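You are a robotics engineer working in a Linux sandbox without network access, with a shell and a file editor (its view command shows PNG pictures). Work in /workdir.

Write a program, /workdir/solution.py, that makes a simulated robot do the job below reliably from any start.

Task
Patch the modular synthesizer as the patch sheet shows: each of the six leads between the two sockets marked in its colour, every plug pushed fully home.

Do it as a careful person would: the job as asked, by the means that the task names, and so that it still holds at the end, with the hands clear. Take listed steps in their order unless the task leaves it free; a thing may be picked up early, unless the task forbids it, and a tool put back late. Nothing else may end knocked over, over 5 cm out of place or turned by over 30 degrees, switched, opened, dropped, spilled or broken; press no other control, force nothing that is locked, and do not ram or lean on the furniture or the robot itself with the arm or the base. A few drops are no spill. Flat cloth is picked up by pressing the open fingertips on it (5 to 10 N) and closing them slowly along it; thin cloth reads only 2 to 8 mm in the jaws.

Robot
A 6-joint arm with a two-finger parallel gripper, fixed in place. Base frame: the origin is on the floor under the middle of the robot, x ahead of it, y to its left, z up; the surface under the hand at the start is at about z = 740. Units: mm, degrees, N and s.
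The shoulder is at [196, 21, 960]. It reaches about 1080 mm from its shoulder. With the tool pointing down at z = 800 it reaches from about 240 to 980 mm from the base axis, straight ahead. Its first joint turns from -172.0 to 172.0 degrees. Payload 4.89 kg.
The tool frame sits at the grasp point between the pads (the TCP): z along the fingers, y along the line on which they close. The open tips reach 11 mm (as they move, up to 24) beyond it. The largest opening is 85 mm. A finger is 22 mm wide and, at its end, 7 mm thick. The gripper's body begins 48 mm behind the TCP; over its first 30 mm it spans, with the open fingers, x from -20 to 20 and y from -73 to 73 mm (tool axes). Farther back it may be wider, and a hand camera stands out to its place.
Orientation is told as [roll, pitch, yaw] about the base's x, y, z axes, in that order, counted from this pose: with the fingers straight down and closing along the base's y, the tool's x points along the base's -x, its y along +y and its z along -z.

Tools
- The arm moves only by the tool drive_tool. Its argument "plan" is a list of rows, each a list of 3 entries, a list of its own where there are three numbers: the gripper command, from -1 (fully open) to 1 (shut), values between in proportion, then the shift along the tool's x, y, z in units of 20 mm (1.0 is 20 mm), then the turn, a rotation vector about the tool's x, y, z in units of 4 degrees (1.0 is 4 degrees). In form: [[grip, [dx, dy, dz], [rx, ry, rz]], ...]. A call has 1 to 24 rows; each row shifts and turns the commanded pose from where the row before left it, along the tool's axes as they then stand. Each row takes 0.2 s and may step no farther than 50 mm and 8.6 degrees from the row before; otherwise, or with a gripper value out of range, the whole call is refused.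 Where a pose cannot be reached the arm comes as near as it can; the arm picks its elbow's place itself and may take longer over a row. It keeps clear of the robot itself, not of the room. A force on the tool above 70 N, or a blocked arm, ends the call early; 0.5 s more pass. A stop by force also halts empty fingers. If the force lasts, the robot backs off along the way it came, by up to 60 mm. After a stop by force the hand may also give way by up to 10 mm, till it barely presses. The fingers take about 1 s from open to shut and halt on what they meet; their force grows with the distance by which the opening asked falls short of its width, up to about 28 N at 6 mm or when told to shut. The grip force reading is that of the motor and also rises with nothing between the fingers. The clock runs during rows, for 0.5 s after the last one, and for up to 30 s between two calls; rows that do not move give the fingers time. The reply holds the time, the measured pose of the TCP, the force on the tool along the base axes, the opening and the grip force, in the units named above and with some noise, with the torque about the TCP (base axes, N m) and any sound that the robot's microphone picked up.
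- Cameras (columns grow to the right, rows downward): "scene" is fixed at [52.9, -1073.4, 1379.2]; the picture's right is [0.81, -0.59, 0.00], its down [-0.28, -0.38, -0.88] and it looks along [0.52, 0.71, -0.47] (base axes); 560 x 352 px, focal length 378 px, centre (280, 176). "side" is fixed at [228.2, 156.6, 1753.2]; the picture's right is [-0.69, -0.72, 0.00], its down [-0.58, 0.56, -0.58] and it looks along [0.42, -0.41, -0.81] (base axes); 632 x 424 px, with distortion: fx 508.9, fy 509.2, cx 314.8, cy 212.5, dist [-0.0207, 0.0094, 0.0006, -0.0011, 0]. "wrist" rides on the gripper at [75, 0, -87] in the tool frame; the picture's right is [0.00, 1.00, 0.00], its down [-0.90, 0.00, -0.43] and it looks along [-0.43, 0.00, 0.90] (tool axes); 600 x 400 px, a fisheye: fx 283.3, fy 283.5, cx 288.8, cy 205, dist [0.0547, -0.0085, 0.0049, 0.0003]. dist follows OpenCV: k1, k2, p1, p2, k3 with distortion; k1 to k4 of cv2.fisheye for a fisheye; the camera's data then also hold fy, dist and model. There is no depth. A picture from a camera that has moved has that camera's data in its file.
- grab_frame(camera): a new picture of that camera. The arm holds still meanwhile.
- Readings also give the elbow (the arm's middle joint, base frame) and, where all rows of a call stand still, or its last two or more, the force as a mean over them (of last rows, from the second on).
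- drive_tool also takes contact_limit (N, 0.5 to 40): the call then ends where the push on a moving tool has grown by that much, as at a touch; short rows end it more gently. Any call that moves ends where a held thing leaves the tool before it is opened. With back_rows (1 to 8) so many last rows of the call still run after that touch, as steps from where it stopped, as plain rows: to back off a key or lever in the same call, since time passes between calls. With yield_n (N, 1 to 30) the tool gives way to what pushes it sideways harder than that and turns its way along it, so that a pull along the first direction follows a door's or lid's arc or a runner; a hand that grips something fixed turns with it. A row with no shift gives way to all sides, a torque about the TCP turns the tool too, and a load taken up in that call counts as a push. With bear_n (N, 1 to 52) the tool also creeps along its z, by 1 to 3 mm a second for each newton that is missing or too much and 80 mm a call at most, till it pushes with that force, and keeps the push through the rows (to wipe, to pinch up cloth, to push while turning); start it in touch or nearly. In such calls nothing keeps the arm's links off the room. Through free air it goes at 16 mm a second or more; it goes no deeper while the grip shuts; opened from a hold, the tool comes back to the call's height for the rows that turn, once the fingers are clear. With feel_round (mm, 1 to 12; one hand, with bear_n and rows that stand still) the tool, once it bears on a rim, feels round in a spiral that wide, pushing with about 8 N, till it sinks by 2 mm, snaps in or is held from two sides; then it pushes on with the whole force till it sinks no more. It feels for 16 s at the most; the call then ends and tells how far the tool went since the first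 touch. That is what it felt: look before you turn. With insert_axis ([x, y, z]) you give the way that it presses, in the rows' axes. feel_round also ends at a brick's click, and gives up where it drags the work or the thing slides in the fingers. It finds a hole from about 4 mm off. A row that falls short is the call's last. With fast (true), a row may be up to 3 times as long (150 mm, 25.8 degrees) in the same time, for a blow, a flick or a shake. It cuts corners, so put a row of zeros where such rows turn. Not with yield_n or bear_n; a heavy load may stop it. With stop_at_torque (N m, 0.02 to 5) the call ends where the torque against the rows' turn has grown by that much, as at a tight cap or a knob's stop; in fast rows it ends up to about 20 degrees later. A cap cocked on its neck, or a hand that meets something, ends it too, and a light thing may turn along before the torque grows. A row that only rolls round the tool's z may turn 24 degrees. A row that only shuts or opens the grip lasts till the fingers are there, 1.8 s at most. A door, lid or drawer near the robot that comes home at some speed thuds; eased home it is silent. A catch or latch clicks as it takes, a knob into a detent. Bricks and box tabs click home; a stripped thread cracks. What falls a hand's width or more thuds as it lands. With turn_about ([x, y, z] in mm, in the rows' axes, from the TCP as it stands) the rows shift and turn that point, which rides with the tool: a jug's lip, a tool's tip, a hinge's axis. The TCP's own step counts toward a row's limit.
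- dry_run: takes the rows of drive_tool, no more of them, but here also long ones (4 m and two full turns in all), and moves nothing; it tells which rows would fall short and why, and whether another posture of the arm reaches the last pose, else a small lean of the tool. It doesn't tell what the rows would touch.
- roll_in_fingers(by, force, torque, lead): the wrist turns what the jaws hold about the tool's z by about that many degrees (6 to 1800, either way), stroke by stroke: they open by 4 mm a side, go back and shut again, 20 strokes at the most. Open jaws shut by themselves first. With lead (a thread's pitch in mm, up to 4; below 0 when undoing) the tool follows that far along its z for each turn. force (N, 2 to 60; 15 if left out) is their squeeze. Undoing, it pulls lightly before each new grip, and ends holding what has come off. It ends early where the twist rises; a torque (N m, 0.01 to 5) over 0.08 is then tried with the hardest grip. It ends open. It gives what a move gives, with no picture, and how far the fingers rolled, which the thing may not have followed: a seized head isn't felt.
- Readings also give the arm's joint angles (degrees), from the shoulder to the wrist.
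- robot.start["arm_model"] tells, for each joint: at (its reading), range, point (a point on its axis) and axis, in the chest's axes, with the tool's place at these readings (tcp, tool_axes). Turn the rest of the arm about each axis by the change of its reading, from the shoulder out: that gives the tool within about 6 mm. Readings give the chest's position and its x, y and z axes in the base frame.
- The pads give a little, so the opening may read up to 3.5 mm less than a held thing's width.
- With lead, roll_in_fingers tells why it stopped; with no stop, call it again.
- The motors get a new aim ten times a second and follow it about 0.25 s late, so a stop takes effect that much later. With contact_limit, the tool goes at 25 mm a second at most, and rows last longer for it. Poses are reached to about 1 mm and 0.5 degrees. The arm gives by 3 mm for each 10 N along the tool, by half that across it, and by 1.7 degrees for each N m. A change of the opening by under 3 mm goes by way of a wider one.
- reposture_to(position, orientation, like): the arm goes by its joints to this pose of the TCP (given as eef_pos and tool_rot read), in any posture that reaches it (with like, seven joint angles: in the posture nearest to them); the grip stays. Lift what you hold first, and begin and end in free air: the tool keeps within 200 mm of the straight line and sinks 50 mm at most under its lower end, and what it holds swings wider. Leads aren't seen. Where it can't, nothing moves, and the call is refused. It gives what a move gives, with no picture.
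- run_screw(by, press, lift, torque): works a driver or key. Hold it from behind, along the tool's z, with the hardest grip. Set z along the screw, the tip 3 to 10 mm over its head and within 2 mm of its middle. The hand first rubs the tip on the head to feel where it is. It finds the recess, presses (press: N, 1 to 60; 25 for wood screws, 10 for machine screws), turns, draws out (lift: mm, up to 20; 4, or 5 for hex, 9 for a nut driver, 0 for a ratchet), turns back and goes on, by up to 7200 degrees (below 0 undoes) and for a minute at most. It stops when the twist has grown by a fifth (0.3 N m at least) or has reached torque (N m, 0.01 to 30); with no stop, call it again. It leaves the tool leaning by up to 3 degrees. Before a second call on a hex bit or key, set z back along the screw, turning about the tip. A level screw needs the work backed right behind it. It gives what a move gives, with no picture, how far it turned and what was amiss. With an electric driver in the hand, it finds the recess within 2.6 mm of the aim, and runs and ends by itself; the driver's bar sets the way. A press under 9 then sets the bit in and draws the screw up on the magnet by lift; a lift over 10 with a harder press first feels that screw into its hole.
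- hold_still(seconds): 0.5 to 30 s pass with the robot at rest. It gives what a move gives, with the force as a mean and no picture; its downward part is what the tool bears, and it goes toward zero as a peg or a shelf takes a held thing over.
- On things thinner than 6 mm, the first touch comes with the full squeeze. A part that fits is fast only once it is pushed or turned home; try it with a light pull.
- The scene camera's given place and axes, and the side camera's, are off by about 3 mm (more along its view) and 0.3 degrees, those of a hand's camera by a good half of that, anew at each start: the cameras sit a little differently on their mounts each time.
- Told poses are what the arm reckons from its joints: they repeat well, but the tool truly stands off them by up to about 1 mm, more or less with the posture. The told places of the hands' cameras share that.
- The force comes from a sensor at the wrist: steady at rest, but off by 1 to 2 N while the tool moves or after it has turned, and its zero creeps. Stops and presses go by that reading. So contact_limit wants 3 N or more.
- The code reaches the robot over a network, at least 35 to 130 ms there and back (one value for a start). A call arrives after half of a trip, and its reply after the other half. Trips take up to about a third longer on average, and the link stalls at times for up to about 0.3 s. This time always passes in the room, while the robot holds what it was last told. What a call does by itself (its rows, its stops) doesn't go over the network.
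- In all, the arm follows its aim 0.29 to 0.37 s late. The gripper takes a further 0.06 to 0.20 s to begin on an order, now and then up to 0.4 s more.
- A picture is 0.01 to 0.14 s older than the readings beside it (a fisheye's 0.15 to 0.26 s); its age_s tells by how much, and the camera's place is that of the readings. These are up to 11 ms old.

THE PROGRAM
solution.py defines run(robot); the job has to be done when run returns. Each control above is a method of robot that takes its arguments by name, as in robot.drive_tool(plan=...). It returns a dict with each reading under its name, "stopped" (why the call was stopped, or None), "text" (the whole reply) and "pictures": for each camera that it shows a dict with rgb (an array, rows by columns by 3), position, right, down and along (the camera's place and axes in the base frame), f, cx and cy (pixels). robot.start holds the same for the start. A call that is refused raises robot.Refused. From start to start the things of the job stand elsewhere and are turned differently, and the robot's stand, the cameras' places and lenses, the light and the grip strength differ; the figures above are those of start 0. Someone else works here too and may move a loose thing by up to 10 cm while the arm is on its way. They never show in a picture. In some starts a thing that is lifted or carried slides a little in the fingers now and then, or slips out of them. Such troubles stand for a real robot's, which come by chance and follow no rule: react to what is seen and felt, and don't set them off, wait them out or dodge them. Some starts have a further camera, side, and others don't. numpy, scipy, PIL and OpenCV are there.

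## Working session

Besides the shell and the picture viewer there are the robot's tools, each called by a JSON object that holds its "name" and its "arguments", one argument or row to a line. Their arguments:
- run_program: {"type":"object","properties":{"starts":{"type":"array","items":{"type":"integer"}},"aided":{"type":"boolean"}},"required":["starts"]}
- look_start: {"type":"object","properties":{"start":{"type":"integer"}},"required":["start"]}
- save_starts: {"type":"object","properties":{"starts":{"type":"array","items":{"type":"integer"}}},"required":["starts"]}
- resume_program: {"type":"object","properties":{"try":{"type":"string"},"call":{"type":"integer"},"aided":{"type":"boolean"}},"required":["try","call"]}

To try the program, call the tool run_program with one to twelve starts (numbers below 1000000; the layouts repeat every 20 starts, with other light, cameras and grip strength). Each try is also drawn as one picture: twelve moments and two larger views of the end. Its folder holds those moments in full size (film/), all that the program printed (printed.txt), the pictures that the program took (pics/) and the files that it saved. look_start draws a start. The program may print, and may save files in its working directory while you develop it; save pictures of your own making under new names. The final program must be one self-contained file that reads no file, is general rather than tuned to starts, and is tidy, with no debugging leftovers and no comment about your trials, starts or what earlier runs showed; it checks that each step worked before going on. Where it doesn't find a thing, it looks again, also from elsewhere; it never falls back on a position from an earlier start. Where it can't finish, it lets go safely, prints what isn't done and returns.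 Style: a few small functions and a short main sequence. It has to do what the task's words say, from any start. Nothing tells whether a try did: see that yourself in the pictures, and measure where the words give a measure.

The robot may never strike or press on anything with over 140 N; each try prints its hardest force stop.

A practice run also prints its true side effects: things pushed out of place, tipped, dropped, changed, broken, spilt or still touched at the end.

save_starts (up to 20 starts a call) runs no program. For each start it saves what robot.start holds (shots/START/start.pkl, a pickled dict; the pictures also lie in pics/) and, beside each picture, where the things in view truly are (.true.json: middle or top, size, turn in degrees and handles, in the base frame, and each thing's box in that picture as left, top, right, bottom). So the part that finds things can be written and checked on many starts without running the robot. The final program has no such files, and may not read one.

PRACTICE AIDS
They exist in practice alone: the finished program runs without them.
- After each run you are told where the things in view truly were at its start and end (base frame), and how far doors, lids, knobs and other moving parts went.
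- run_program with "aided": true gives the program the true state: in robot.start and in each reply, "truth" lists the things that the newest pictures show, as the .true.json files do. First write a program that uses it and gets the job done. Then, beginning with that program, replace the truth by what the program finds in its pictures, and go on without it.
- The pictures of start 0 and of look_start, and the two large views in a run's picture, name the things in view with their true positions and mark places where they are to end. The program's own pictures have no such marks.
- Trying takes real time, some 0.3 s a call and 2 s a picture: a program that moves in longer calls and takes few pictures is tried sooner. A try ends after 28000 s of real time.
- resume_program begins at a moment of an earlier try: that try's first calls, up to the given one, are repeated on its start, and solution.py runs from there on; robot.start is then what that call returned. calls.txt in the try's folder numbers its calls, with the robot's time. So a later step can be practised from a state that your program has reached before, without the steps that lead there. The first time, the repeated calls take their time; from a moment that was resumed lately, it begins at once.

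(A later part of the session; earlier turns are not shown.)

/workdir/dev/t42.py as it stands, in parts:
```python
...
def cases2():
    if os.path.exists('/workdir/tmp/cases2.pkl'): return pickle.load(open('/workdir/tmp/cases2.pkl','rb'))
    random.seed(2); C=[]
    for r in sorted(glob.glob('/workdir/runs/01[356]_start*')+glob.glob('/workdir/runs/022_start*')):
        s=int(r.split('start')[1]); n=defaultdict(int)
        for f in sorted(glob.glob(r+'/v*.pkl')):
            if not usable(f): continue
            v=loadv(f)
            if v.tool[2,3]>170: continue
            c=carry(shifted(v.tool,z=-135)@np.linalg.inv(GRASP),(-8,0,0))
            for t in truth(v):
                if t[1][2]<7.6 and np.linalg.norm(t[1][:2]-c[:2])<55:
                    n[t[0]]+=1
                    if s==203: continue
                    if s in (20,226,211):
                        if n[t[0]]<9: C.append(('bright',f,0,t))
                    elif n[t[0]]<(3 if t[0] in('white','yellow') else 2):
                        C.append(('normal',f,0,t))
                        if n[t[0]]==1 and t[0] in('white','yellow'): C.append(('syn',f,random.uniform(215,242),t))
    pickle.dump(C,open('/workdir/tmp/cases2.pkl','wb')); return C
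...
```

{"name": "run_program", "arguments": {
  "starts": [1012,1013,1014,1015,1016,1017,1018,1019,1020,1021,1022,1023]
}}

```text
start 1012: the program ran to its end; ended at 1025 s after 450 calls; force stops 0; side effects: none; picture: runs/031_start1012/film.png
truly, at the start (base frame, mm): red patch lead middle [664.0, -384.0, 743.0]; red plug middle [788.0, -361.0, 746.0], turned -89.0 degrees; red plug middle [789.0, -401.0, 746.0], turned -89.0 degrees; blue patch lead middle [664.0, 93.0, 743.0]; blue plug middle [789.0, 115.0, 746.0], turned -89.0 degrees; blue plug middle [790.0, 74.0, 746.0], turned -89.0 degrees; yellow patch lead middle [622.0, 249.0, 743.0]; yellow plug middle [738.0, 300.0, 746.0], turned -75.0 degrees; yellow plug middle [748.0, 262.0, 746.0], turned -75.0 degrees; green patch lead middle [552.0, -265.0, 743.0]; green plug middle [666.0, -212.0, 746.0], turned -74.0 degrees; green plug middle [677.0, -250.0, 746.0], turned -74.0 degrees; white patch lead middle [821.0, 171.0, 743.0]; white plug middle [939.0, 126.0, 746.0], turned -120.0 degrees; white plug middle [919.0, 91.0, 746.0], turned -120.0 degrees; orange patch lead middle [708.0, -487.0, 743.0]
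truly, at the end (base frame, mm): red patch lead middle [653.0, -23.0, 814.0]; red plug middle [754.0, 10.0, 862.0], turned -94.0 degrees; red plug middle [750.0, -46.0, 862.0], turned 86.0 degrees; blue patch lead middle [660.0, -69.0, 782.0]; blue plug middle [754.0, 10.0, 825.0], turned -93.0 degrees; blue plug middle [744.0, -158.0, 788.0], turned 86.0 degrees; yellow patch lead middle [641.0, -70.0, 785.0]; yellow plug middle [747.0, -102.0, 825.0], turned -94.0 degrees; yellow plug middle [750.0, -46.0, 825.0], turned -93.0 degrees; green patch lead middle [646.0, -104.0, 822.0]; green plug middle [747.0, -102.0, 862.0], turned -93.0 degrees; green plug middle [743.0, -158.0, 862.0], turned -93.0 degrees; white patch lead middle [634.0, -183.0, 808.0]; white plug middle [743.0, -158.0, 825.0], turned 87.0 degrees; white plug middle [740.0, -213.0, 862.0], turned 86.0 degrees; orange patch lead middle [652.0, -168.0, 791.0]
green lead: the plug sits badly in the fingers
All six leads are patched.

start 1013: the program ran to its end; ended at 1036 s after 447 calls; force stops 0; side effects: none; picture: runs/031_start1013/film.png
truly, at the start (base frame, mm): red patch lead middle [290.0, -748.0, 743.0]; red plug middle [386.0, -829.0, 746.0], turned -139.0 degrees; red plug middle [356.0, -855.0, 746.0], turned -139.0 degrees; blue patch lead middle [610.0, -427.0, 743.0]; blue plug middle [714.0, -499.0, 746.0], turned -131.0 degrees; blue plug middle [689.0, -525.0, 746.0], turned -133.0 degrees; yellow patch lead middle [697.0, -212.0, 743.0]; yellow plug middle [786.0, -301.0, 746.0], turned -144.0 degrees; yellow plug middle [753.0, -325.0, 746.0], turned -144.0 degrees; green patch lead middle [326.0, -693.0, 743.0]; green plug middle [428.0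, -767.0, 746.0], turned -135.0 degrees; green plug middle [400.0, -795.0, 746.0], turned -135.0 degrees; white patch lead middle [725.0, -446.0, 743.0]; white plug middle [841.0, -500.0, 746.0], turned -124.0 degrees; white plug middle [815.0, -530.0, 746.0], turned -121.0 degrees; orange patch lead middle [255.0, -908.0, 743.0]
truly, at the end (base frame, mm): red patch lead middle [472.0, -445.0, 813.0]; red plug middle [567.0, -488.0, 862.0], turned -136.0 degrees; red plug middle [527.0, -528.0, 862.0], turned 44.0 degrees; blue patch lead middle [447.0, -480.0, 778.0]; blue plug middle [447.0, -606.0, 788.0], turned -136.0 degrees; blue plug middle [567.0, -489.0, 825.0], turned -135.0 degrees; yellow patch lead middle [431.0, -470.0, 786.0]; yellow plug middle [487.0, -567.0, 825.0], turned -136.0 degrees; yellow plug middle [527.0, -528.0, 825.0], turned -136.0 degrees; green patch lead middle [405.0, -508.0, 818.0]; green plug middle [487.0, -567.0, 862.0], turned 44.0 degrees; green plug middle [447.0, -606.0, 862.0], turned -136.0 degrees; white patch lead middle [340.0, -557.0, 805.0]; white plug middle [447.0, -606.0, 825.0], turned -136.0 degrees; white plug middle [407.0, -645.0, 862.0], turned -137.0 degrees; orange patch lead middle [369.0, -536.0, 777.0]
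All six leads are patched.

start 1014: the program ran to its end; ended at 909 s after 422 calls; force stops 0; side effects: none; picture: runs/031_start1014/film.png
truly, at the start (base frame, mm): red patch lead middle [544.0, 541.0, 745.0]; red plug middle [507.0, 658.0, 746.0], turned 5.0 degrees; red plug middle [557.0, 673.0, 747.0], turned -3.0 degrees; blue patch lead middle [52.0, 442.0, 743.0]; blue plug middle [51.0, 569.0, 747.0], turned -8.0 degrees; blue plug middle [90.0, 563.0, 746.0], turned -8.0 degrees; yellow patch lead middle [50.0, 661.0, 743.0]; yellow plug middle [29.0, 785.0, 746.0], turned 0.0 degrees; yellow plug middle [69.0, 786.0, 746.0], turned 0.0 degrees; green patch lead middle [467.0, 431.0, 743.0]; green plug middle [426.0, 550.0, 746.0], turned 10.0 degrees; green plug middle [466.0, 557.0, 746.0], turned 10.0 degrees; white patch lead middle [6.0, 581.0, 743.0]; white plug middle [-50.0, 692.0, 746.0], turned 21.0 degrees; white plug middle [-12.0, 707.0, 746.0], turned 21.0 degrees; orange patch lead middle [576.0, 596.0, 744.0]
truly, at the end (base frame, mm): red patch lead middle [166.0, 520.0, 823.0]; red plug middle [140.0, 629.0, 862.0], turned 180.0 degrees; red plug middle [196.0, 629.0, 862.0], turned 1.0 degrees; blue patch lead middle [217.0, 533.0, 777.0]; blue plug middle [308.0, 628.0, 788.0], turned -1.0 degrees; blue plug middle [140.0, 629.0, 825.0], turned 0.0 degrees; yellow patch lead middle [203.0, 528.0, 794.0]; yellow plug middle [196.0, 629.0, 825.0], turned 180.0 degrees; yellow plug middle [252.0, 628.0, 825.0], turned 179.0 degrees; green patch lead middle [274.0, 522.0, 821.0]; green plug middle [308.0, 628.0, 862.0], turned -1.0 degrees; green plug middle [252.0, 628.0, 862.0], turned 0.0 degrees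; white patch lead middle [355.0, 522.0, 813.0]; white plug middle [308.0, 628.0, 825.0], turned 0.0 degrees; white plug middle [364.0, 627.0, 862.0], turned 180.0 degrees; orange patch lead middle [318.0, 522.0, 782.0]
All six leads are patched.

start 1015: the program ran to its end; ended at 825 s after 380 calls; force stops 0; side effects: none; picture: runs/031_start1015/film.png
truly, at the start (base frame, mm): red patch lead middle [584.0, -488.0, 743.0]; red plug middle [709.0, -469.0, 746.0], turned -90.0 degrees; red plug middle [709.0, -509.0, 746.0], turned -90.0 degrees; blue patch lead middle [510.0, -13.0, 743.0]; blue plug middle [635.0, 5.0, 747.0], turned -91.0 degrees; blue plug middle [634.0, -35.0, 746.0], turned -90.0 degrees; yellow patch lead middle [715.0, 78.0, 743.0]; yellow plug middle [816.0, 151.0, 746.0], turned -60.0 degrees; yellow plug middle [836.0, 116.0, 746.0], turned -60.0 degrees; green patch lead middle [478.0, -345.0, 743.0]; green plug middle [597.0, -387.0, 746.0], turned -119.0 degrees; green plug middle [578.0, -422.0, 746.0], turned -119.0 degrees; white patch lead middle [624.0, 24.0, 743.0]; white plug middle [740.0, 43.0, 746.0], turned -75.0 degrees; white plug middle [750.0, 4.0, 746.0], turned -75.0 degrees; orange patch lead middle [586.0, -603.0, 743.0]
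truly, at the end (base frame, mm): red patch lead middle [558.0, -145.0, 814.0]; red plug middle [656.0, -105.0, 862.0], turned -89.0 degrees; red plug middle [658.0, -162.0, 862.0], turned 91.0 degrees; blue patch lead middle [563.0, -186.0, 777.0]; blue plug middle [660.0, -273.0, 788.0], turned -89.0 degrees; blue plug middle [656.0, -106.0, 825.0], turned -88.0 degrees; yellow patch lead middle [549.0, -198.0, 792.0]; yellow plug middle [658.0, -161.0, 825.0], turned -88.0 degrees; yellow plug middle [659.0, -217.0, 825.0], turned 91.0 degrees; green patch lead middle [553.0, -242.0, 821.0]; green plug middle [660.0, -273.0, 862.0], turned -89.0 degrees; green plug middle [659.0, -217.0, 862.0], turned -88.0 degrees; white patch lead middle [553.0, -299.0, 814.0]; white plug middle [662.0, -329.0, 862.0], turned -89.0 degrees; white plug middle [660.0, -273.0, 825.0], turned -88.0 degrees; orange patch lead middle [557.0, -286.0, 777.0]
All six leads are patched.

start 1016: the program ran to its end; ended at 830 s after 379 calls; force stops 0; side effects: none; picture: runs/031_start1016/film.png
truly, at the start (base frame, mm): red patch lead middle [679.0, -531.0, 743.0]; red plug middle [805.0, -521.0, 746.0], turned -95.0 degrees; red plug middle [801.0, -561.0, 746.0], turned -95.0 degrees; blue patch lead middle [566.0, -106.0, 743.0]; blue plug middle [691.0, -89.0, 746.0], turned -91.0 degrees; blue plug middle [690.0, -129.0, 746.0], turned -91.0 degrees; yellow patch lead middle [719.0, -4.0, 743.0]; yellow plug middle [816.0, 64.0, 746.0], turned -50.0 degrees; yellow plug middle [842.0, 33.0, 746.0], turned -50.0 degrees; green patch lead middle [550.0, -518.0, 744.0]; green plug middle [673.0, -488.0, 746.0], turned -85.0 degrees; green plug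 middle [675.0, -528.0, 747.0], turned -86.0 degrees; white patch lead middle [683.0, -59.0, 743.0]; white plug middle [804.0, -24.0, 746.0], turned -81.0 degrees; white plug middle [810.0, -64.0, 746.0], turned -81.0 degrees; orange patch lead middle [478.0, -659.0, 743.0]
truly, at the end (base frame, mm): red patch lead middle [535.0, -224.0, 820.0]; red plug middle [641.0, -250.0, 862.0], turned -92.0 degrees; red plug middle [642.0, -194.0, 862.0], turned -91.0 degrees; blue patch lead middle [548.0, -276.0, 785.0]; blue plug middle [642.0, -195.0, 825.0], turned -91.0 degrees; blue plug middle [639.0, -362.0, 788.0], turned 89.0 degrees; yellow patch lead middle [533.0, -278.0, 790.0]; yellow plug middle [641.0, -251.0, 825.0], turned -91.0 degrees; yellow plug middle [639.0, -306.0, 825.0], turned 89.0 degrees; green patch lead middle [543.0, -321.0, 816.0]; green plug middle [640.0, -306.0, 862.0], turned 89.0 degrees; green plug middle [639.0, -362.0, 862.0], turned -91.0 degrees; white patch lead middle [532.0, -399.0, 809.0]; white plug middle [639.0, -362.0, 825.0], turned 89.0 degrees; white plug middle [638.0, -418.0, 862.0], turned 89.0 degrees; orange patch lead middle [537.0, -371.0, 786.0]
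All six leads are patched.

start 1017: the program ran to its end; ended at 1713 s after 884 calls; force stops 0; side effects: none; picture: runs/031_start1017/film.png
truly, at the start (base frame, mm): red patch lead middle [817.0, -265.0, 743.0]; red plug middle [929.0, -324.0, 746.0], turned -127.0 degrees; red plug middle [905.0, -356.0, 746.0], turned -127.0 degrees; blue patch lead middle [672.0, 72.0, 743.0]; blue plug middle [793.0, 109.0, 746.0], turned -82.0 degrees; blue plug middle [799.0, 69.0, 746.0], turned -82.0 degrees; yellow patch lead middle [790.0, 187.0, 743.0]; yellow plug middle [911.0, 149.0, 746.0], turned -116.0 degrees; yellow plug middle [893.0, 113.0, 746.0], turned -116.0 degrees; green patch lead middle [668.0, -371.0, 744.0]; green plug middle [787.0, -336.0, 746.0], turned -83.0 degrees; green plug middle [794.0, -362.0, 746.0], turned -79.0 degrees; white patch lead middle [655.0, 211.0, 743.0]; white plug middle [779.0, 192.0, 747.0], turned -108.0 degrees; white plug middle [767.0, 154.0, 746.0], turned -108.0 degrees; orange patch lead middle [666.0, -433.0, 743.0]
truly, at the end (base frame, mm): red patch lead middle [820.0, -273.0, 743.0]; red plug middle [930.0, -304.0, 746.0], turned -124.0 degrees; red plug middle [907.0, -313.0, 752.0], turned -30.0 degrees; blue patch lead middle [656.0, -87.0, 784.0]; blue plug middle [747.0, -3.0, 825.0], turned -90.0 degrees; blue plug middle [747.0, -171.0, 788.0], turned 90.0 degrees; yellow patch lead middle [638.0, -89.0, 791.0]; yellow plug middle [747.0, -59.0, 825.0], turned 90.0 degrees; yellow plug middle [747.0, -115.0, 825.0], turned -91.0 degrees; green patch lead middle [641.0, -139.0, 822.0]; green plug middle [747.0, -171.0, 862.0], turned -90.0 degrees; green plug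 middle [747.0, -115.0, 862.0], turned -90.0 degrees; white patch lead middle [650.0, -208.0, 803.0]; white plug middle [747.0, -227.0, 862.0], turned 90.0 degrees; white plug middle [747.0, -171.0, 825.0], turned -90.0 degrees; orange patch lead middle [642.0, -178.0, 779.0]
red lead: the lead was caught or slipped away
red lead: the lead was caught or slipped away
red lead: the lead was caught or slipped away
red lead: the lead was caught or slipped away
red lead: the lead was caught or slipped away
red lead: no hold on the lead was found
red lead: no hold on the lead was found
red lead: the fingers missed the lead
red lead: no hold on the lead was found
red lead: no hold on the lead was found
red lead: no hold on the lead was found
red lead: no hold on the lead was found
red lead: no hold on the lead was found
red lead: no hold on the lead was found
red lead: no hold on the lead was found
red lead: no hold on the lead was found
red lead: no hold on the lead was found
red lead: no hold on the lead was found
red lead: no hold on the lead was found
red lead: no hold on the lead was found
red lead: no hold on the lead was found
red lead: no hold on the lead was found
red lead: no hold on the lead was found
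red lead: no hold on the lead was found
red lead: no hold on the lead was found
red lead: no hold on the lead was found
red lead: no hold on the lead was found
red lead: no hold on the lead was found
red lead: no hold on the lead was found
red lead: no hold on the lead was found
The job is not done: these leads are not patched: red.

start 1018: the program ran to its end; ended at 1180 s after 554 calls; force stops 0; side effects: none; picture: runs/031_start1018/film.png
truly, at the start (base frame, mm): red patch lead middle [166.0, -636.0, 743.0]; red plug middle [267.0, -712.0, 746.0], turned -136.0 degrees; red plug middle [239.0, -740.0, 746.0], turned -136.0 degrees; blue patch lead middle [556.0, -445.0, 743.0]; blue plug middle [663.0, -513.0, 746.0], turned -132.0 degrees; blue plug middle [636.0, -543.0, 746.0], turned -132.0 degrees; yellow patch lead middle [726.0, -252.0, 744.0]; yellow plug middle [784.0, -362.0, 746.0], turned -162.0 degrees; yellow plug middle [746.0, -378.0, 747.0], turned -164.0 degrees; green patch lead middle [265.0, -801.0, 743.0]; green plug middle [385.0, -842.0, 746.0], turned -118.0 degrees; green plug middle [366.0, -878.0, 746.0], turned -118.0 degrees; white patch lead middle [736.0, -366.0, 743.0]; white plug middle [788.0, -480.0, 746.0], turned -165.0 degrees; white plug middle [749.0, -491.0, 746.0], turned -165.0 degrees; orange patch lead middle [124.0, -809.0, 743.0]
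truly, at the end (base frame, mm): red patch lead middle [400.0, -458.0, 813.0]; red plug middle [496.0, -501.0, 862.0], turned -134.0 degrees; red plug middle [457.0, -541.0, 862.0], turned 46.0 degrees; blue patch lead middle [382.0, -497.0, 786.0]; blue plug middle [496.0, -501.0, 825.0], turned -133.0 degrees; blue plug middle [380.0, -622.0, 788.0], turned 46.0 degrees; yellow patch lead middle [363.0, -485.0, 786.0]; yellow plug middle [419.0, -582.0, 825.0], turned -134.0 degrees; yellow plug middle [457.0, -542.0, 825.0], turned -134.0 degrees; green patch lead middle [321.0, -541.0, 817.0]; green plug middle [418.0, -582.0, 862.0], turned -134.0 degrees; green plug middle [380.0, -622.0, 862.0], turned 47.0 degrees; white patch lead middle [269.0, -587.0, 814.0]; white plug middle [380.0, -622.0, 825.0], turned -134.0 degrees; white plug middle [341.0, -662.0, 862.0], turned 46.0 degrees; orange patch lead middle [297.0, -557.0, 783.0]
blue lead: the plug did not snap home
All six leads are patched.

start 1019: the program ran to its end; ended at 918 s after 415 calls; force stops 0; side effects: none; picture: runs/031_start1019/film.png
truly, at the start (base frame, mm): red patch lead middle [299.0, -797.0, 743.0]; red plug middle [410.0, -856.0, 746.0], turned -127.0 degrees; red plug middle [386.0, -888.0, 746.0], turned -127.0 degrees; blue patch lead middle [645.0, -454.0, 743.0]; blue plug middle [750.0, -525.0, 746.0], turned -133.0 degrees; yellow patch lead middle [773.0, -291.0, 743.0]; yellow plug middle [845.0, -395.0, 746.0], turned -154.0 degrees; yellow plug middle [808.0, -412.0, 746.0], turned -154.0 degrees; green patch lead middle [325.0, -693.0, 743.0]; green plug middle [428.0, -767.0, 746.0], turned -135.0 degrees; green plug middle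 [399.0, -796.0, 746.0], turned -135.0 degrees; white patch lead middle [681.0, -372.0, 743.0]; white plug middle [779.0, -451.0, 746.0], turned -138.0 degrees; white plug middle [749.0, -478.0, 746.0], turned -138.0 degrees; orange patch lead middle [178.0, -773.0, 743.0]; orange plug middle [272.0, -858.0, 746.0], turned -141.0 degrees
truly, at the end (base frame, mm): red patch lead middle [532.0, -503.0, 814.0]; red plug middle [627.0, -550.0, 862.0], turned -137.0 degrees; red plug middle [586.0, -588.0, 862.0], turned 43.0 degrees; blue patch lead middle [502.0, -533.0, 778.0]; blue plug middle [505.0, -665.0, 788.0], turned -137.0 degrees; blue plug middle [627.0, -550.0, 825.0], turned -136.0 degrees; yellow patch lead middle [491.0, -526.0, 790.0]; yellow plug middle [545.0, -626.0, 825.0], turned -137.0 degrees; yellow plug middle [586.0, -588.0, 825.0], turned -137.0 degrees; green patch lead middle [465.0, -566.0, 818.0]; green plug middle [545.0, -627.0, 862.0], turned 43.0 degrees; green plug middle [505.0, -665.0, 862.0], turned -137.0 degrees; white patch lead middle [411.0, -612.0, 801.0]; white plug middle [504.0, -665.0, 825.0], turned 43.0 degrees; white plug middle [464.0, -703.0, 862.0], turned -137.0 degrees; orange patch lead middle [427.0, -596.0, 783.0]
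All six leads are patched.

start 1020: the program ran to its end; ended at 1023 s after 461 calls; force stops 0; side effects: none; picture: runs/031_start1020/film.png
truly, at the start (base frame, mm): red patch lead middle [684.0, -678.0, 743.0]; red plug middle [769.0, -584.0, 746.0], turned -51.0 degrees; red plug middle [794.0, -615.0, 746.0], turned -51.0 degrees; blue patch lead middle [565.0, -110.0, 743.0]; blue plug middle [690.0, -90.0, 746.0], turned -90.0 degrees; blue plug middle [690.0, -130.0, 746.0], turned -90.0 degrees; yellow patch lead middle [718.0, -30.0, 747.0]; yellow plug middle [832.0, 22.0, 746.0], turned -75.0 degrees; yellow plug middle [843.0, -17.0, 746.0], turned -75.0 degrees; green patch lead middle [548.0, -525.0, 743.0]; green plug middle [669.0, -492.0, 746.0], turned -84.0 degrees; green plug middle [673.0, -532.0, 746.0], turned -84.0 degrees; white patch lead middle [540.0, -4.0, 743.0]; white plug middle [666.0, -2.0, 746.0], turned -98.0 degrees; white plug middle [660.0, -42.0, 746.0], turned -98.0 degrees; orange patch lead middle [515.0, -708.0, 743.0]
truly, at the end (base frame, mm): red patch lead middle [515.0, -252.0, 815.0]; red plug middle [611.0, -204.0, 862.0], turned -86.0 degrees; red plug middle [615.0, -260.0, 862.0], turned 93.0 degrees; blue patch lead middle [527.0, -292.0, 780.0]; blue plug middle [622.0, -371.0, 788.0], turned -87.0 degrees; yellow patch lead middle [512.0, -276.0, 794.0]; yellow plug middle [618.0, -316.0, 825.0], turned 93.0 degrees; green patch lead middle [510.0, -352.0, 827.0]; green plug middle [618.0, -316.0, 862.0], turned -86.0 degrees; green plug middle [622.0, -371.0, 862.0], turned -86.0 degrees; white patch lead middle [523.0, -410.0, 803.0]; white plug middle [622.0,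 -372.0, 825.0], turned 94.0 degrees; white plug middle [625.0, -427.0, 862.0], turned -86.0 degrees; orange patch lead middle [520.0, -385.0, 785.0]; orange plug middle [618.0, -316.0, 788.0], turned -86.0 degrees; orange plug middle [625.0, -427.0, 825.0], turned 93.0 degrees
All six leads are patched.

start 1021: the program ran to its end; ended at 1068 s after 469 calls; force stops 0; side effects: none; picture: runs/031_start1021/film.png
truly, at the start (base frame, mm): red patch lead middle [878.0, -373.0, 743.0]; red plug middle [1003.0, -352.0, 746.0], turned -71.0 degrees; blue patch lead middle [798.0, 98.0, 743.0]; blue plug middle [924.0, 117.0, 746.0], turned -91.0 degrees; blue plug middle [923.0, 77.0, 746.0], turned -90.0 degrees; yellow patch lead middle [656.0, 245.0, 743.0]; yellow plug middle [779.0, 274.0, 746.0], turned -86.0 degrees; yellow plug middle [782.0, 234.0, 746.0], turned -86.0 degrees; green patch lead middle [729.0, -336.0, 743.0]; green plug middle [850.0, -300.0, 746.0], turned -82.0 degrees; green plug middle [855.0, -340.0, 746.0], turned -82.0 degrees; white patch lead middle [917.0, 137.0, 743.0]; white plug middle [1022.0, 175.0, 746.0], turned -58.0 degrees; white plug middle [1043.0, 142.0, 746.0], turned -58.0 degrees; orange patch lead middle [763.0, -456.0, 743.0]; orange plug middle [889.0, -460.0, 746.0], turned -101.0 degrees
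truly, at the end (base frame, mm): red patch lead middle [681.0, -43.0, 818.0]; red plug middle [784.0, -56.0, 862.0], turned -88.0 degrees; red plug middle [781.0, 0.0, 862.0], turned -87.0 degrees; blue patch lead middle [685.0, -81.0, 783.0]; blue plug middle [781.0, 0.0, 825.0], turned 93.0 degrees; blue plug middle [789.0, -167.0, 788.0], turned 92.0 degrees; yellow patch lead middle [671.0, -91.0, 798.0]; yellow plug middle [786.0, -112.0, 825.0], turned -88.0 degrees; yellow plug middle [784.0, -56.0, 825.0], turned -87.0 degrees; green patch lead middle [689.0, -132.0, 818.0]; green plug middle [787.0, -112.0, 862.0], turned 93.0 degrees; green plug middle [789.0, -168.0, 862.0], turned -87.0 degrees; white patch lead middle [695.0, -222.0, 806.0]; white plug middle [789.0, -168.0, 825.0], turned 93.0 degrees; white plug middle [792.0, -223.0, 862.0], turned 93.0 degrees; orange patch lead middle [687.0, -183.0, 777.0]
All six leads are patched.

start 1022: the program ran to its end; ended at 922 s after 417 calls; force stops 0; side effects: none; picture: runs/031_start1022/film.png
truly, at the start (base frame, mm): red patch lead middle [542.0, -341.0, 743.0]; red plug middle [666.0, -321.0, 746.0], turned -90.0 degrees; red plug middle [667.0, -361.0, 746.0], turned -90.0 degrees; blue patch lead middle [565.0, 140.0, 743.0]; blue plug middle [690.0, 160.0, 746.0], turned -90.0 degrees; blue plug middle [690.0, 120.0, 746.0], turned -90.0 degrees; yellow patch lead middle [655.0, 314.0, 743.0]; yellow plug middle [778.0, 342.0, 746.0], turned -86.0 degrees; yellow plug middle [781.0, 302.0, 746.0], turned -86.0 degrees; green patch lead middle [710.0, -303.0, 743.0]; green plug middle [818.0, -272.0, 746.0], turned -63.0 degrees; green plug middle [837.0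, -308.0, 746.0], turned -63.0 degrees; white patch lead middle [675.0, 208.0, 743.0]; white plug middle [795.0, 249.0, 746.0], turned -80.0 degrees; white plug middle [801.0, 210.0, 746.0], turned -80.0 degrees; orange patch lead middle [666.0, -526.0, 743.0]
truly, at the end (base frame, mm): red patch lead middle [527.0, 14.0, 814.0]; red plug middle [624.0, 56.0, 862.0], turned -89.0 degrees; red plug middle [625.0, 0.0, 862.0], turned 91.0 degrees; blue patch lead middle [535.0, -29.0, 784.0]; blue plug middle [624.0, 56.0, 825.0], turned -89.0 degrees; blue plug middle [627.0, -112.0, 788.0], turned 91.0 degrees; yellow patch lead middle [517.0, -37.0, 791.0]; yellow plug middle [625.0, 0.0, 825.0], turned -89.0 degrees; yellow plug middle [626.0, -56.0, 825.0], turned 91.0 degrees; green patch lead middle [529.0, -58.0, 826.0]; green plug middle [627.0, -112.0, 862.0], turned -89.0 degrees; green plug middle [626.0, -56.0, 862.0], turned -89.0 degrees; white patch lead middle [520.0, -158.0, 813.0]; white plug middle [629.0, -168.0, 862.0], turned -89.0 degrees; white plug middle [628.0, -112.0, 825.0], turned -89.0 degrees; orange patch lead middle [523.0, -121.0, 779.0]
All six leads are patched.

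start 1023: the program ran to its end; ended at 950 s after 408 calls; force stops 0; side effects: none; picture: runs/031_start1023/film.png
truly, at the start (base frame, mm): red patch lead middle [694.0, -357.0, 743.0]; red plug middle [814.0, -319.0, 746.0], turned -82.0 degrees; red plug middle [820.0, -359.0, 746.0], turned -82.0 degrees; blue patch lead middle [540.0, 158.0, 743.0]; blue plug middle [666.0, 162.0, 746.0], turned -97.0 degrees; blue plug middle [661.0, 122.0, 746.0], turned -97.0 degrees; yellow patch lead middle [466.0, 245.0, 743.0]; yellow plug middle [591.0, 263.0, 746.0], turned -91.0 degrees; yellow plug middle [590.0, 222.0, 746.0], turned -91.0 degrees; green patch lead middle [606.0, -265.0, 743.0]; green plug middle [730.0, -243.0, 746.0], turned -89.0 degrees; green plug middle [731.0, -283.0, 746.0], turned -89.0 degrees; white patch lead middle [714.0, 272.0, 743.0]; white plug middle [810.0, 190.0, 746.0], turned -121.0 degrees; orange patch lead middle [585.0, -418.0, 743.0]; orange plug middle [709.0, -394.0, 746.0], turned -88.0 degrees
truly, at the end (base frame, mm): red patch lead middle [546.0, 17.0, 814.0]; red plug middle [645.0, 51.0, 862.0], turned -92.0 degrees; red plug middle [643.0, -5.0, 862.0], turned 88.0 degrees; blue patch lead middle [546.0, -25.0, 778.0]; blue plug middle [640.0, -117.0, 788.0], turned -92.0 degrees; blue plug middle [645.0, 51.0, 825.0], turned -91.0 degrees; yellow patch lead middle [534.0, -28.0, 787.0]; yellow plug middle [642.0, -61.0, 825.0], turned -92.0 degrees; yellow plug middle [644.0, -5.0, 825.0], turned -92.0 degrees; green patch lead middle [542.0, -74.0, 818.0]; green plug middle [642.0, -61.0, 862.0], turned 88.0 degrees; green plug middle [640.0, -117.0, 862.0], turned -92.0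 degrees; white patch lead middle [532.0, -160.0, 810.0]; white plug middle [638.0, -173.0, 862.0], turned -92.0 degrees; white plug middle [640.0, -117.0, 825.0], turned -92.0 degrees; orange patch lead middle [539.0, -108.0, 787.0]
All six leads are patched.
```

```bash
cd /workdir && cat > dev/t60.py <<'E'
import sys,glob,cv2,numpy as np
ims=[]
for d in sorted(glob.glob(f'/workdir/runs/{sys.argv[1]}_start*')):
    fs=sorted(glob.glob(d+'/pics/*_wrist.png'),key=lambda f:int(f.split('/')[-1].split('_')[0]))
    im=cv2.imread(fs[-1])[::-1,::-1]
    h,w=im.shape[:2]
    c=im[int(sys.argv[2]):int(sys.argv[3]),int(sys.argv[4]):int(sys.argv[5])]
    c=cv2.resize(c,None,fx=float(sys.argv[6]),fy=float(sys.argv[6]),interpolation=cv2.INTER_CUBIC)
    cv2.putText(c,d.split('start')[-1],(4,16),0,0.6,(255,0,255),2)
    ims.append(c)
while len(ims)%3: ims.append(ims[0]*0)
cv2.imwrite('/workdir/tmp/'+sys.argv[1]+'.png',np.vstack([np.hstack(ims[i:i+3]) for i in range(0,len(ims),3)]))
E
python3 dev/t60.py 030 70 260 130 430 1.6; python3 dev/t60.py 031 70 260 130 430 1.6
```

```text
(no output)
```

View /workdir/tmp/030.png

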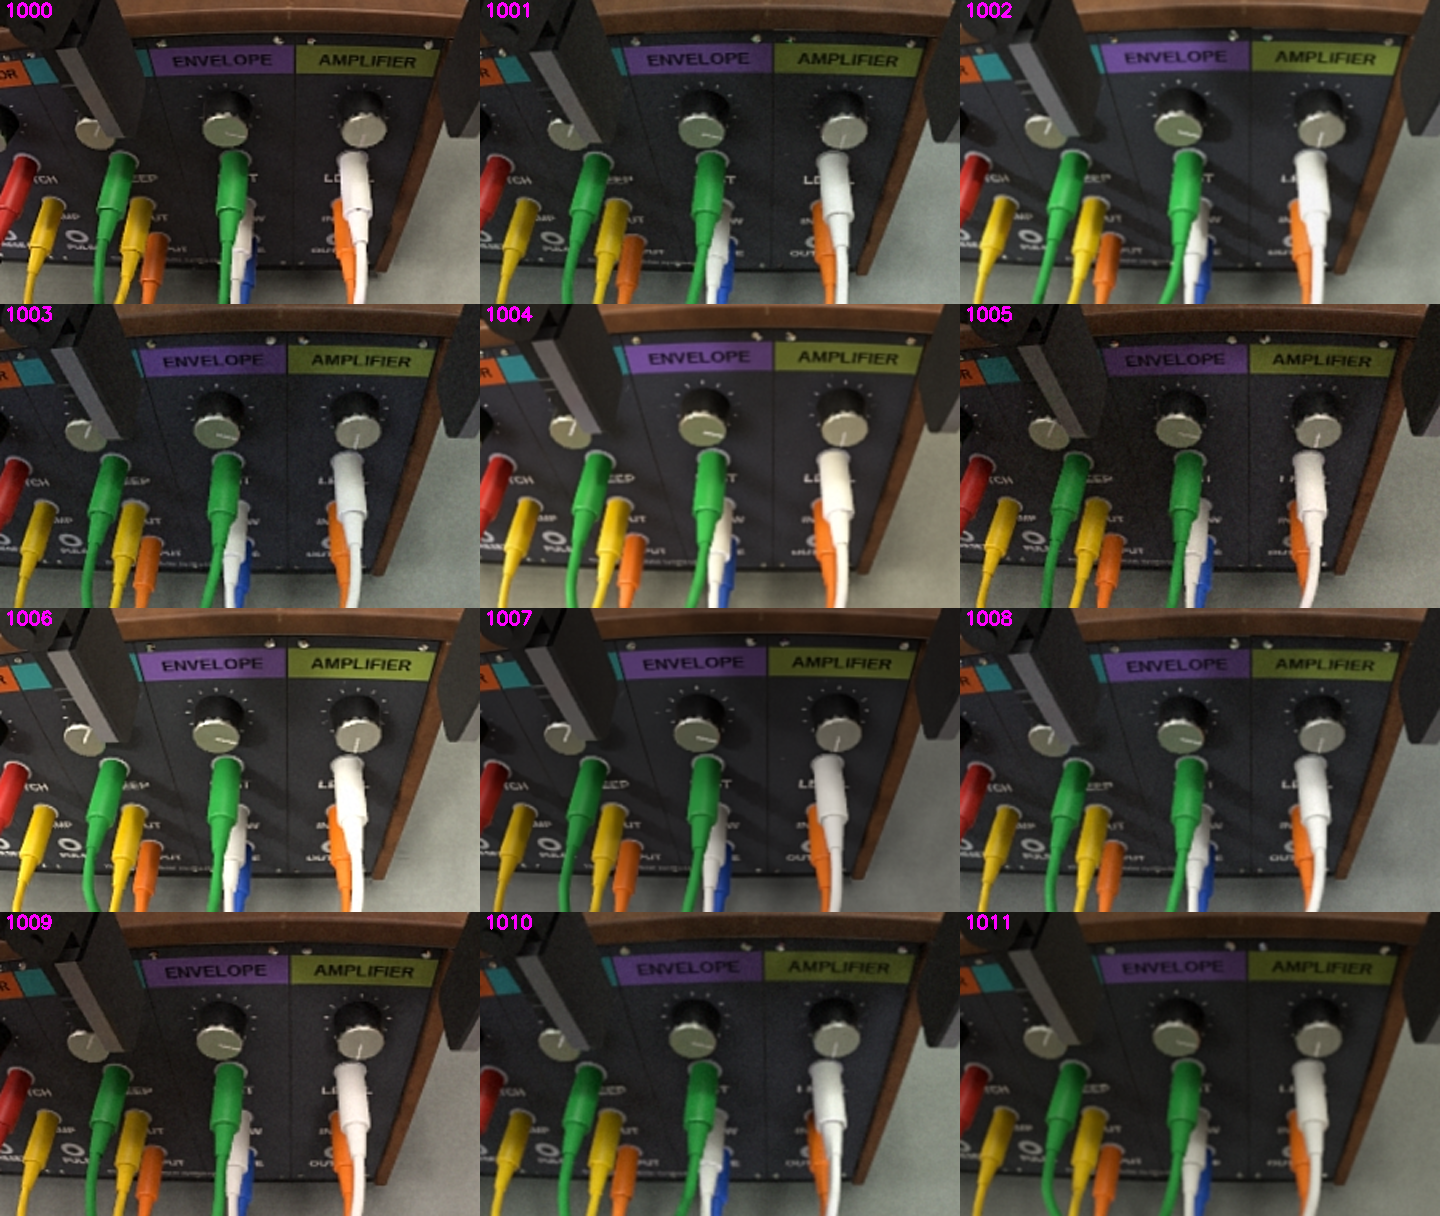

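View /workdir/tmp/031.png

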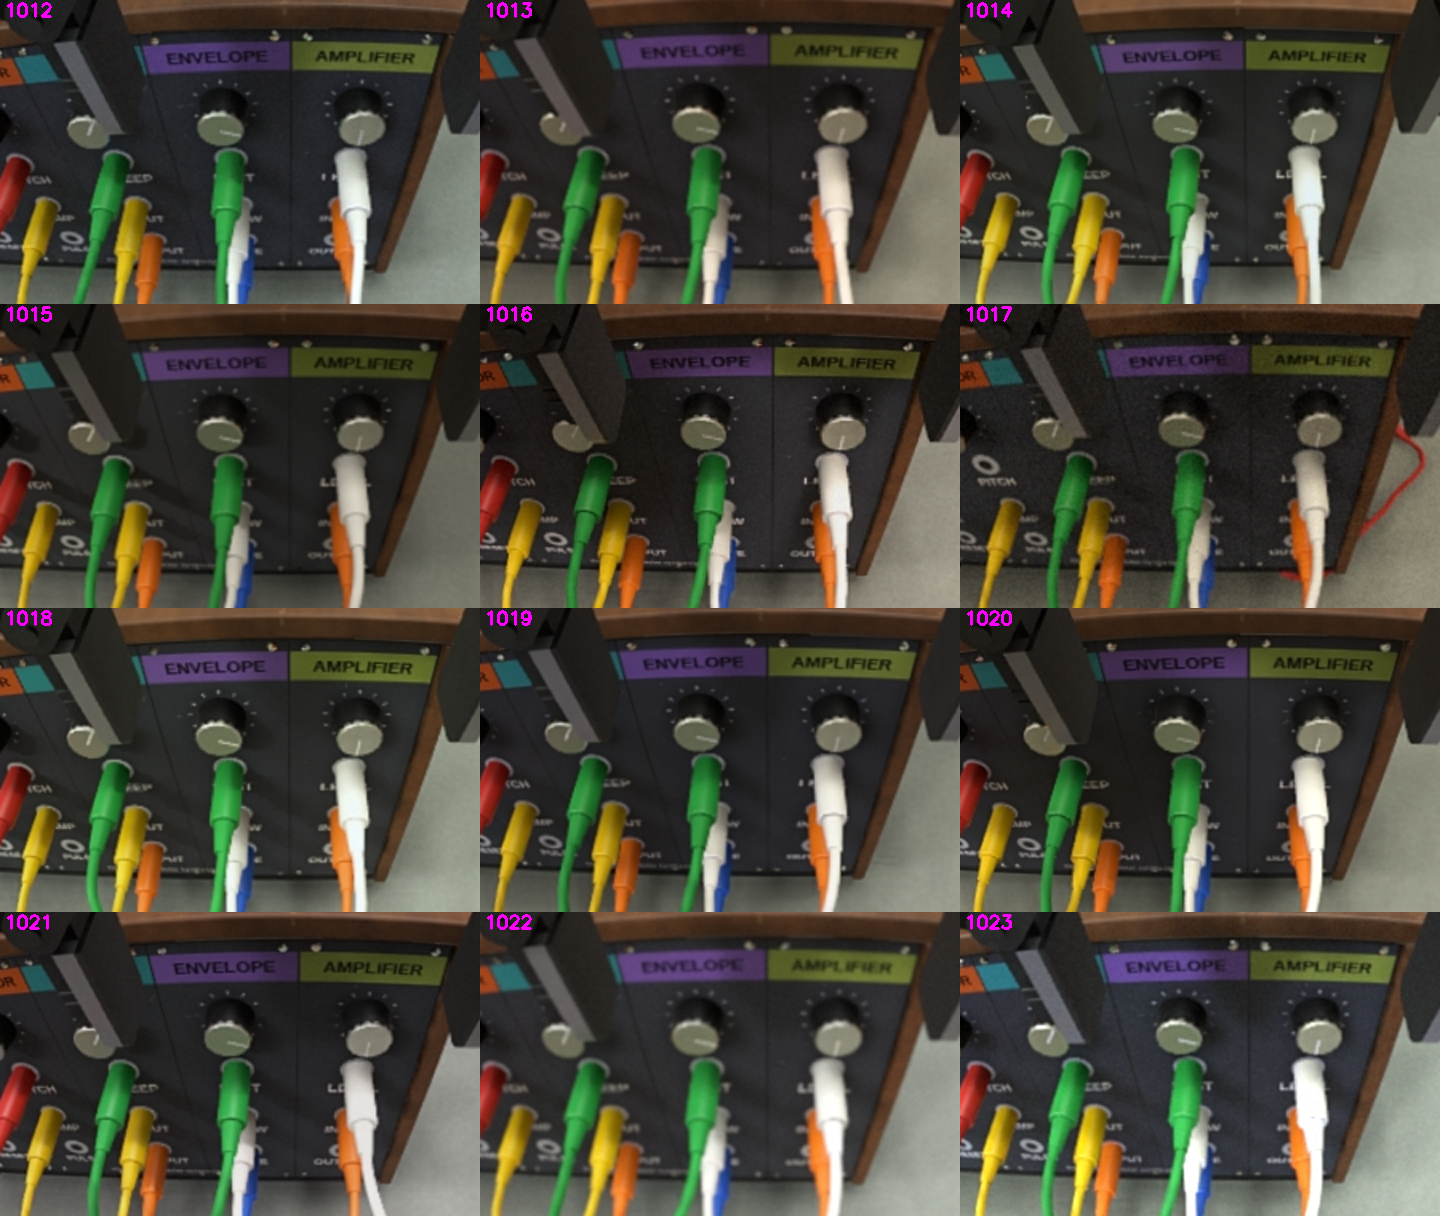

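```bash
cd /workdir; ls runs | grep -i "17\|37\|57" | head -40; ls dev
```

```text
007_start17
008_start17
009_start17
011_start17
012_start17
015_start37
023_start17
026_start237
031_start1017
collect.py
core.py
core_old.py
core_v1.py
core_v2.py
core_v3.py
core_v4.py
core_v5.py
core_v6.py
core_v7.py
core_v8.py
dbg.py
ed.py
exp1.py
exp17.py
expdry.py
exprec.py
final.sh
final_v8.py
lg.sh
lib0.py
meas.py
meas2.py
mont.py
t1.py
t10.py
t11.py
t12.py
t13.py
t14.py
t15.py
t16.py
t17.py
t18.py
t19.py
t2.py
t20.py
t21.py
t22.py
t23.py
t24.py
t25.py
t26.py
t27.py
t28.py
t29.py
t3.py
t30.py
t31.py
t32.py
t33.py
t34.py
t35.py
t36.py
t37.py
t38.py
t39.py
t4.py
t40.py
t41.py
t42.py
t43.py
t44.py
t45.py
t46.py
t47.py
t48.py
t49.py
t5.py
t50.py
t51.py
t52.py
t6.py
t60.py
t7.py
t8.py
t9.py
tile.py
tools.py
truths.py
tv.py
```

{"name": "save_starts", "arguments": {
  "starts": [2000,2001,2002,2003,2004,2005,2006,2007,2008,2009,2010,2011,2012,2013,2014,2015,2016,2017,2018,2019]
}}

```text
shots/2000: start.pkl, pics/000_scene.true.json, pics/000_wrist.true.json, pics/000_side.true.json
shots/2001: start.pkl, pics/000_scene.true.json, pics/000_wrist.true.json, pics/000_side.true.json
shots/2002: start.pkl, pics/000_scene.true.json, pics/000_wrist.true.json, pics/000_side.true.json
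shots/2003: start.pkl, pics/000_scene.true.json, pics/000_wrist.true.json, pics/000_side.true.json
shots/2004: start.pkl, pics/000_scene.true.json, pics/000_wrist.true.json, pics/000_side.true.json
shots/2005: start.pkl, pics/000_scene.true.json, pics/000_wrist.true.json, pics/000_side.true.json
shots/2006: start.pkl, pics/000_scene.true.json, pics/000_wrist.true.json, pics/000_side.true.json
shots/2007: start.pkl, pics/000_scene.true.json, pics/000_wrist.true.json, pics/000_side.true.json
shots/2008: start.pkl, pics/000_scene.true.json, pics/000_wrist.true.json, pics/000_side.true.json
shots/2009: start.pkl, pics/000_scene.true.json, pics/000_wrist.true.json, pics/000_side.true.json
shots/2010: start.pkl, pics/000_scene.true.json, pics/000_wrist.true.json, pics/000_side.true.json
shots/2011: start.pkl, pics/000_scene.true.json, pics/000_wrist.true.json, pics/000_side.true.json
shots/2012: start.pkl, pics/000_scene.true.json, pics/000_wrist.true.json, pics/000_side.true.json
shots/2013: start.pkl, pics/000_scene.true.json, pics/000_wrist.true.json, pics/000_side.true.json
shots/2014: start.pkl, pics/000_scene.true.json, pics/000_wrist.true.json, pics/000_side.true.json
shots/2015: start.pkl, pics/000_scene.true.json, pics/000_wrist.true.json, pics/000_side.true.json
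shots/2016: start.pkl, pics/000_scene.true.json, pics/000_wrist.true.json, pics/000_side.true.json
shots/2017: start.pkl, pics/000_scene.true.json, pics/000_wrist.true.json, pics/000_side.true.json
shots/2018: start.pkl, pics/000_scene.true.json, pics/000_wrist.true.json, pics/000_side.true.json
shots/2019: start.pkl, pics/000_scene.true.json, pics/000_wrist.true.json, pics/000_side.true.json
```

{"name": "save_starts", "arguments": {
  "starts": [2020,2021,2022,2023,2024,2025,2026,2027,2028,2029,2030,2031,2032,2033,2034,2035,2036,2037,2038,2039]
}}

```text
shots/2020: start.pkl, pics/000_scene.true.json, pics/000_wrist.true.json, pics/000_side.true.json
shots/2021: start.pkl, pics/000_scene.true.json, pics/000_wrist.true.json, pics/000_side.true.json
shots/2022: start.pkl, pics/000_scene.true.json, pics/000_wrist.true.json, pics/000_side.true.json
shots/2023: start.pkl, pics/000_scene.true.json, pics/000_wrist.true.json, pics/000_side.true.json
shots/2024: start.pkl, pics/000_scene.true.json, pics/000_wrist.true.json, pics/000_side.true.json
shots/2025: start.pkl, pics/000_scene.true.json, pics/000_wrist.true.json, pics/000_side.true.json
shots/2026: start.pkl, pics/000_scene.true.json, pics/000_wrist.true.json, pics/000_side.true.json
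shots/2027: start.pkl, pics/000_scene.true.json, pics/000_wrist.true.json, pics/000_side.true.json
shots/2028: start.pkl, pics/000_scene.true.json, pics/000_wrist.true.json, pics/000_side.true.json
shots/2029: start.pkl, pics/000_scene.true.json, pics/000_wrist.true.json, pics/000_side.true.json
shots/2030: start.pkl, pics/000_scene.true.json, pics/000_wrist.true.json, pics/000_side.true.json
shots/2031: start.pkl, pics/000_scene.true.json, pics/000_wrist.true.json, pics/000_side.true.json
shots/2032: start.pkl, pics/000_scene.true.json, pics/000_wrist.true.json, pics/000_side.true.json
shots/2033: start.pkl, pics/000_scene.true.json, pics/000_wrist.true.json, pics/000_side.true.json
shots/2034: start.pkl, pics/000_scene.true.json, pics/000_wrist.true.json, pics/000_side.true.json
shots/2035: start.pkl, pics/000_scene.true.json, pics/000_wrist.true.json, pics/000_side.true.json
shots/2036: start.pkl, pics/000_scene.true.json, pics/000_wrist.true.json, pics/000_side.true.json
shots/2037: start.pkl, pics/000_scene.true.json, pics/000_wrist.true.json, pics/000_side.true.json
shots/2038: start.pkl, pics/000_scene.true.json, pics/000_wrist.true.json, pics/000_side.true.json
shots/2039: start.pkl, pics/000_scene.true.json, pics/000_wrist.true.json, pics/000_side.true.json
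```

{"name": "save_starts", "arguments": {
  "starts": [2040,2041,2042,2043,2044,2045,2046,2047,2048,2049,2050,2051,2052,2053,2054,2055,2056,2057,2058,2059]
}}

```text
shots/2040: start.pkl, pics/000_scene.true.json, pics/000_wrist.true.json, pics/000_side.true.json
shots/2041: start.pkl, pics/000_scene.true.json, pics/000_wrist.true.json, pics/000_side.true.json
shots/2042: start.pkl, pics/000_scene.true.json, pics/000_wrist.true.json, pics/000_side.true.json
shots/2043: start.pkl, pics/000_scene.true.json, pics/000_wrist.true.json, pics/000_side.true.json
shots/2044: start.pkl, pics/000_scene.true.json, pics/000_wrist.true.json, pics/000_side.true.json
shots/2045: start.pkl, pics/000_scene.true.json, pics/000_wrist.true.json, pics/000_side.true.json
shots/2046: start.pkl, pics/000_scene.true.json, pics/000_wrist.true.json, pics/000_side.true.json
shots/2047: start.pkl, pics/000_scene.true.json, pics/000_wrist.true.json, pics/000_side.true.json
shots/2048: start.pkl, pics/000_scene.true.json, pics/000_wrist.true.json, pics/000_side.true.json
shots/2049: start.pkl, pics/000_scene.true.json, pics/000_wrist.true.json, pics/000_side.true.json
shots/2050: start.pkl, pics/000_scene.true.json, pics/000_wrist.true.json, pics/000_side.true.json
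shots/2051: start.pkl, pics/000_scene.true.json, pics/000_wrist.true.json, pics/000_side.true.json
shots/2052: start.pkl, pics/000_scene.true.json, pics/000_wrist.true.json, pics/000_side.true.json
shots/2053: start.pkl, pics/000_scene.true.json, pics/000_wrist.true.json, pics/000_side.true.json
shots/2054: start.pkl, pics/000_scene.true.json, pics/000_wrist.true.json, pics/000_side.true.json
shots/2055: start.pkl, pics/000_scene.true.json, pics/000_wrist.true.json, pics/000_side.true.json
shots/2056: start.pkl, pics/000_scene.true.json, pics/000_wrist.true.json, pics/000_side.true.json
shots/2057: start.pkl, pics/000_scene.true.json, pics/000_wrist.true.json, pics/000_side.true.json
shots/2058: start.pkl, pics/000_scene.true.json, pics/000_wrist.true.json, pics/000_side.true.json
shots/2059: start.pkl, pics/000_scene.true.json, pics/000_wrist.true.json, pics/000_side.true.json
```

```bash
cd /workdir; ls shots | wc -l; ls shots/2000 shots/2000/pics; ls runs | grep 203
```

```text
141
shots/2000:
pics
start.pkl

shots/2000/pics:
000_scene.json
000_scene.png
000_scene.true.json
000_side.json
000_side.png
000_side.true.json
000_wrist.json
000_wrist.png
000_wrist.true.json
022_start203
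026_start203
```

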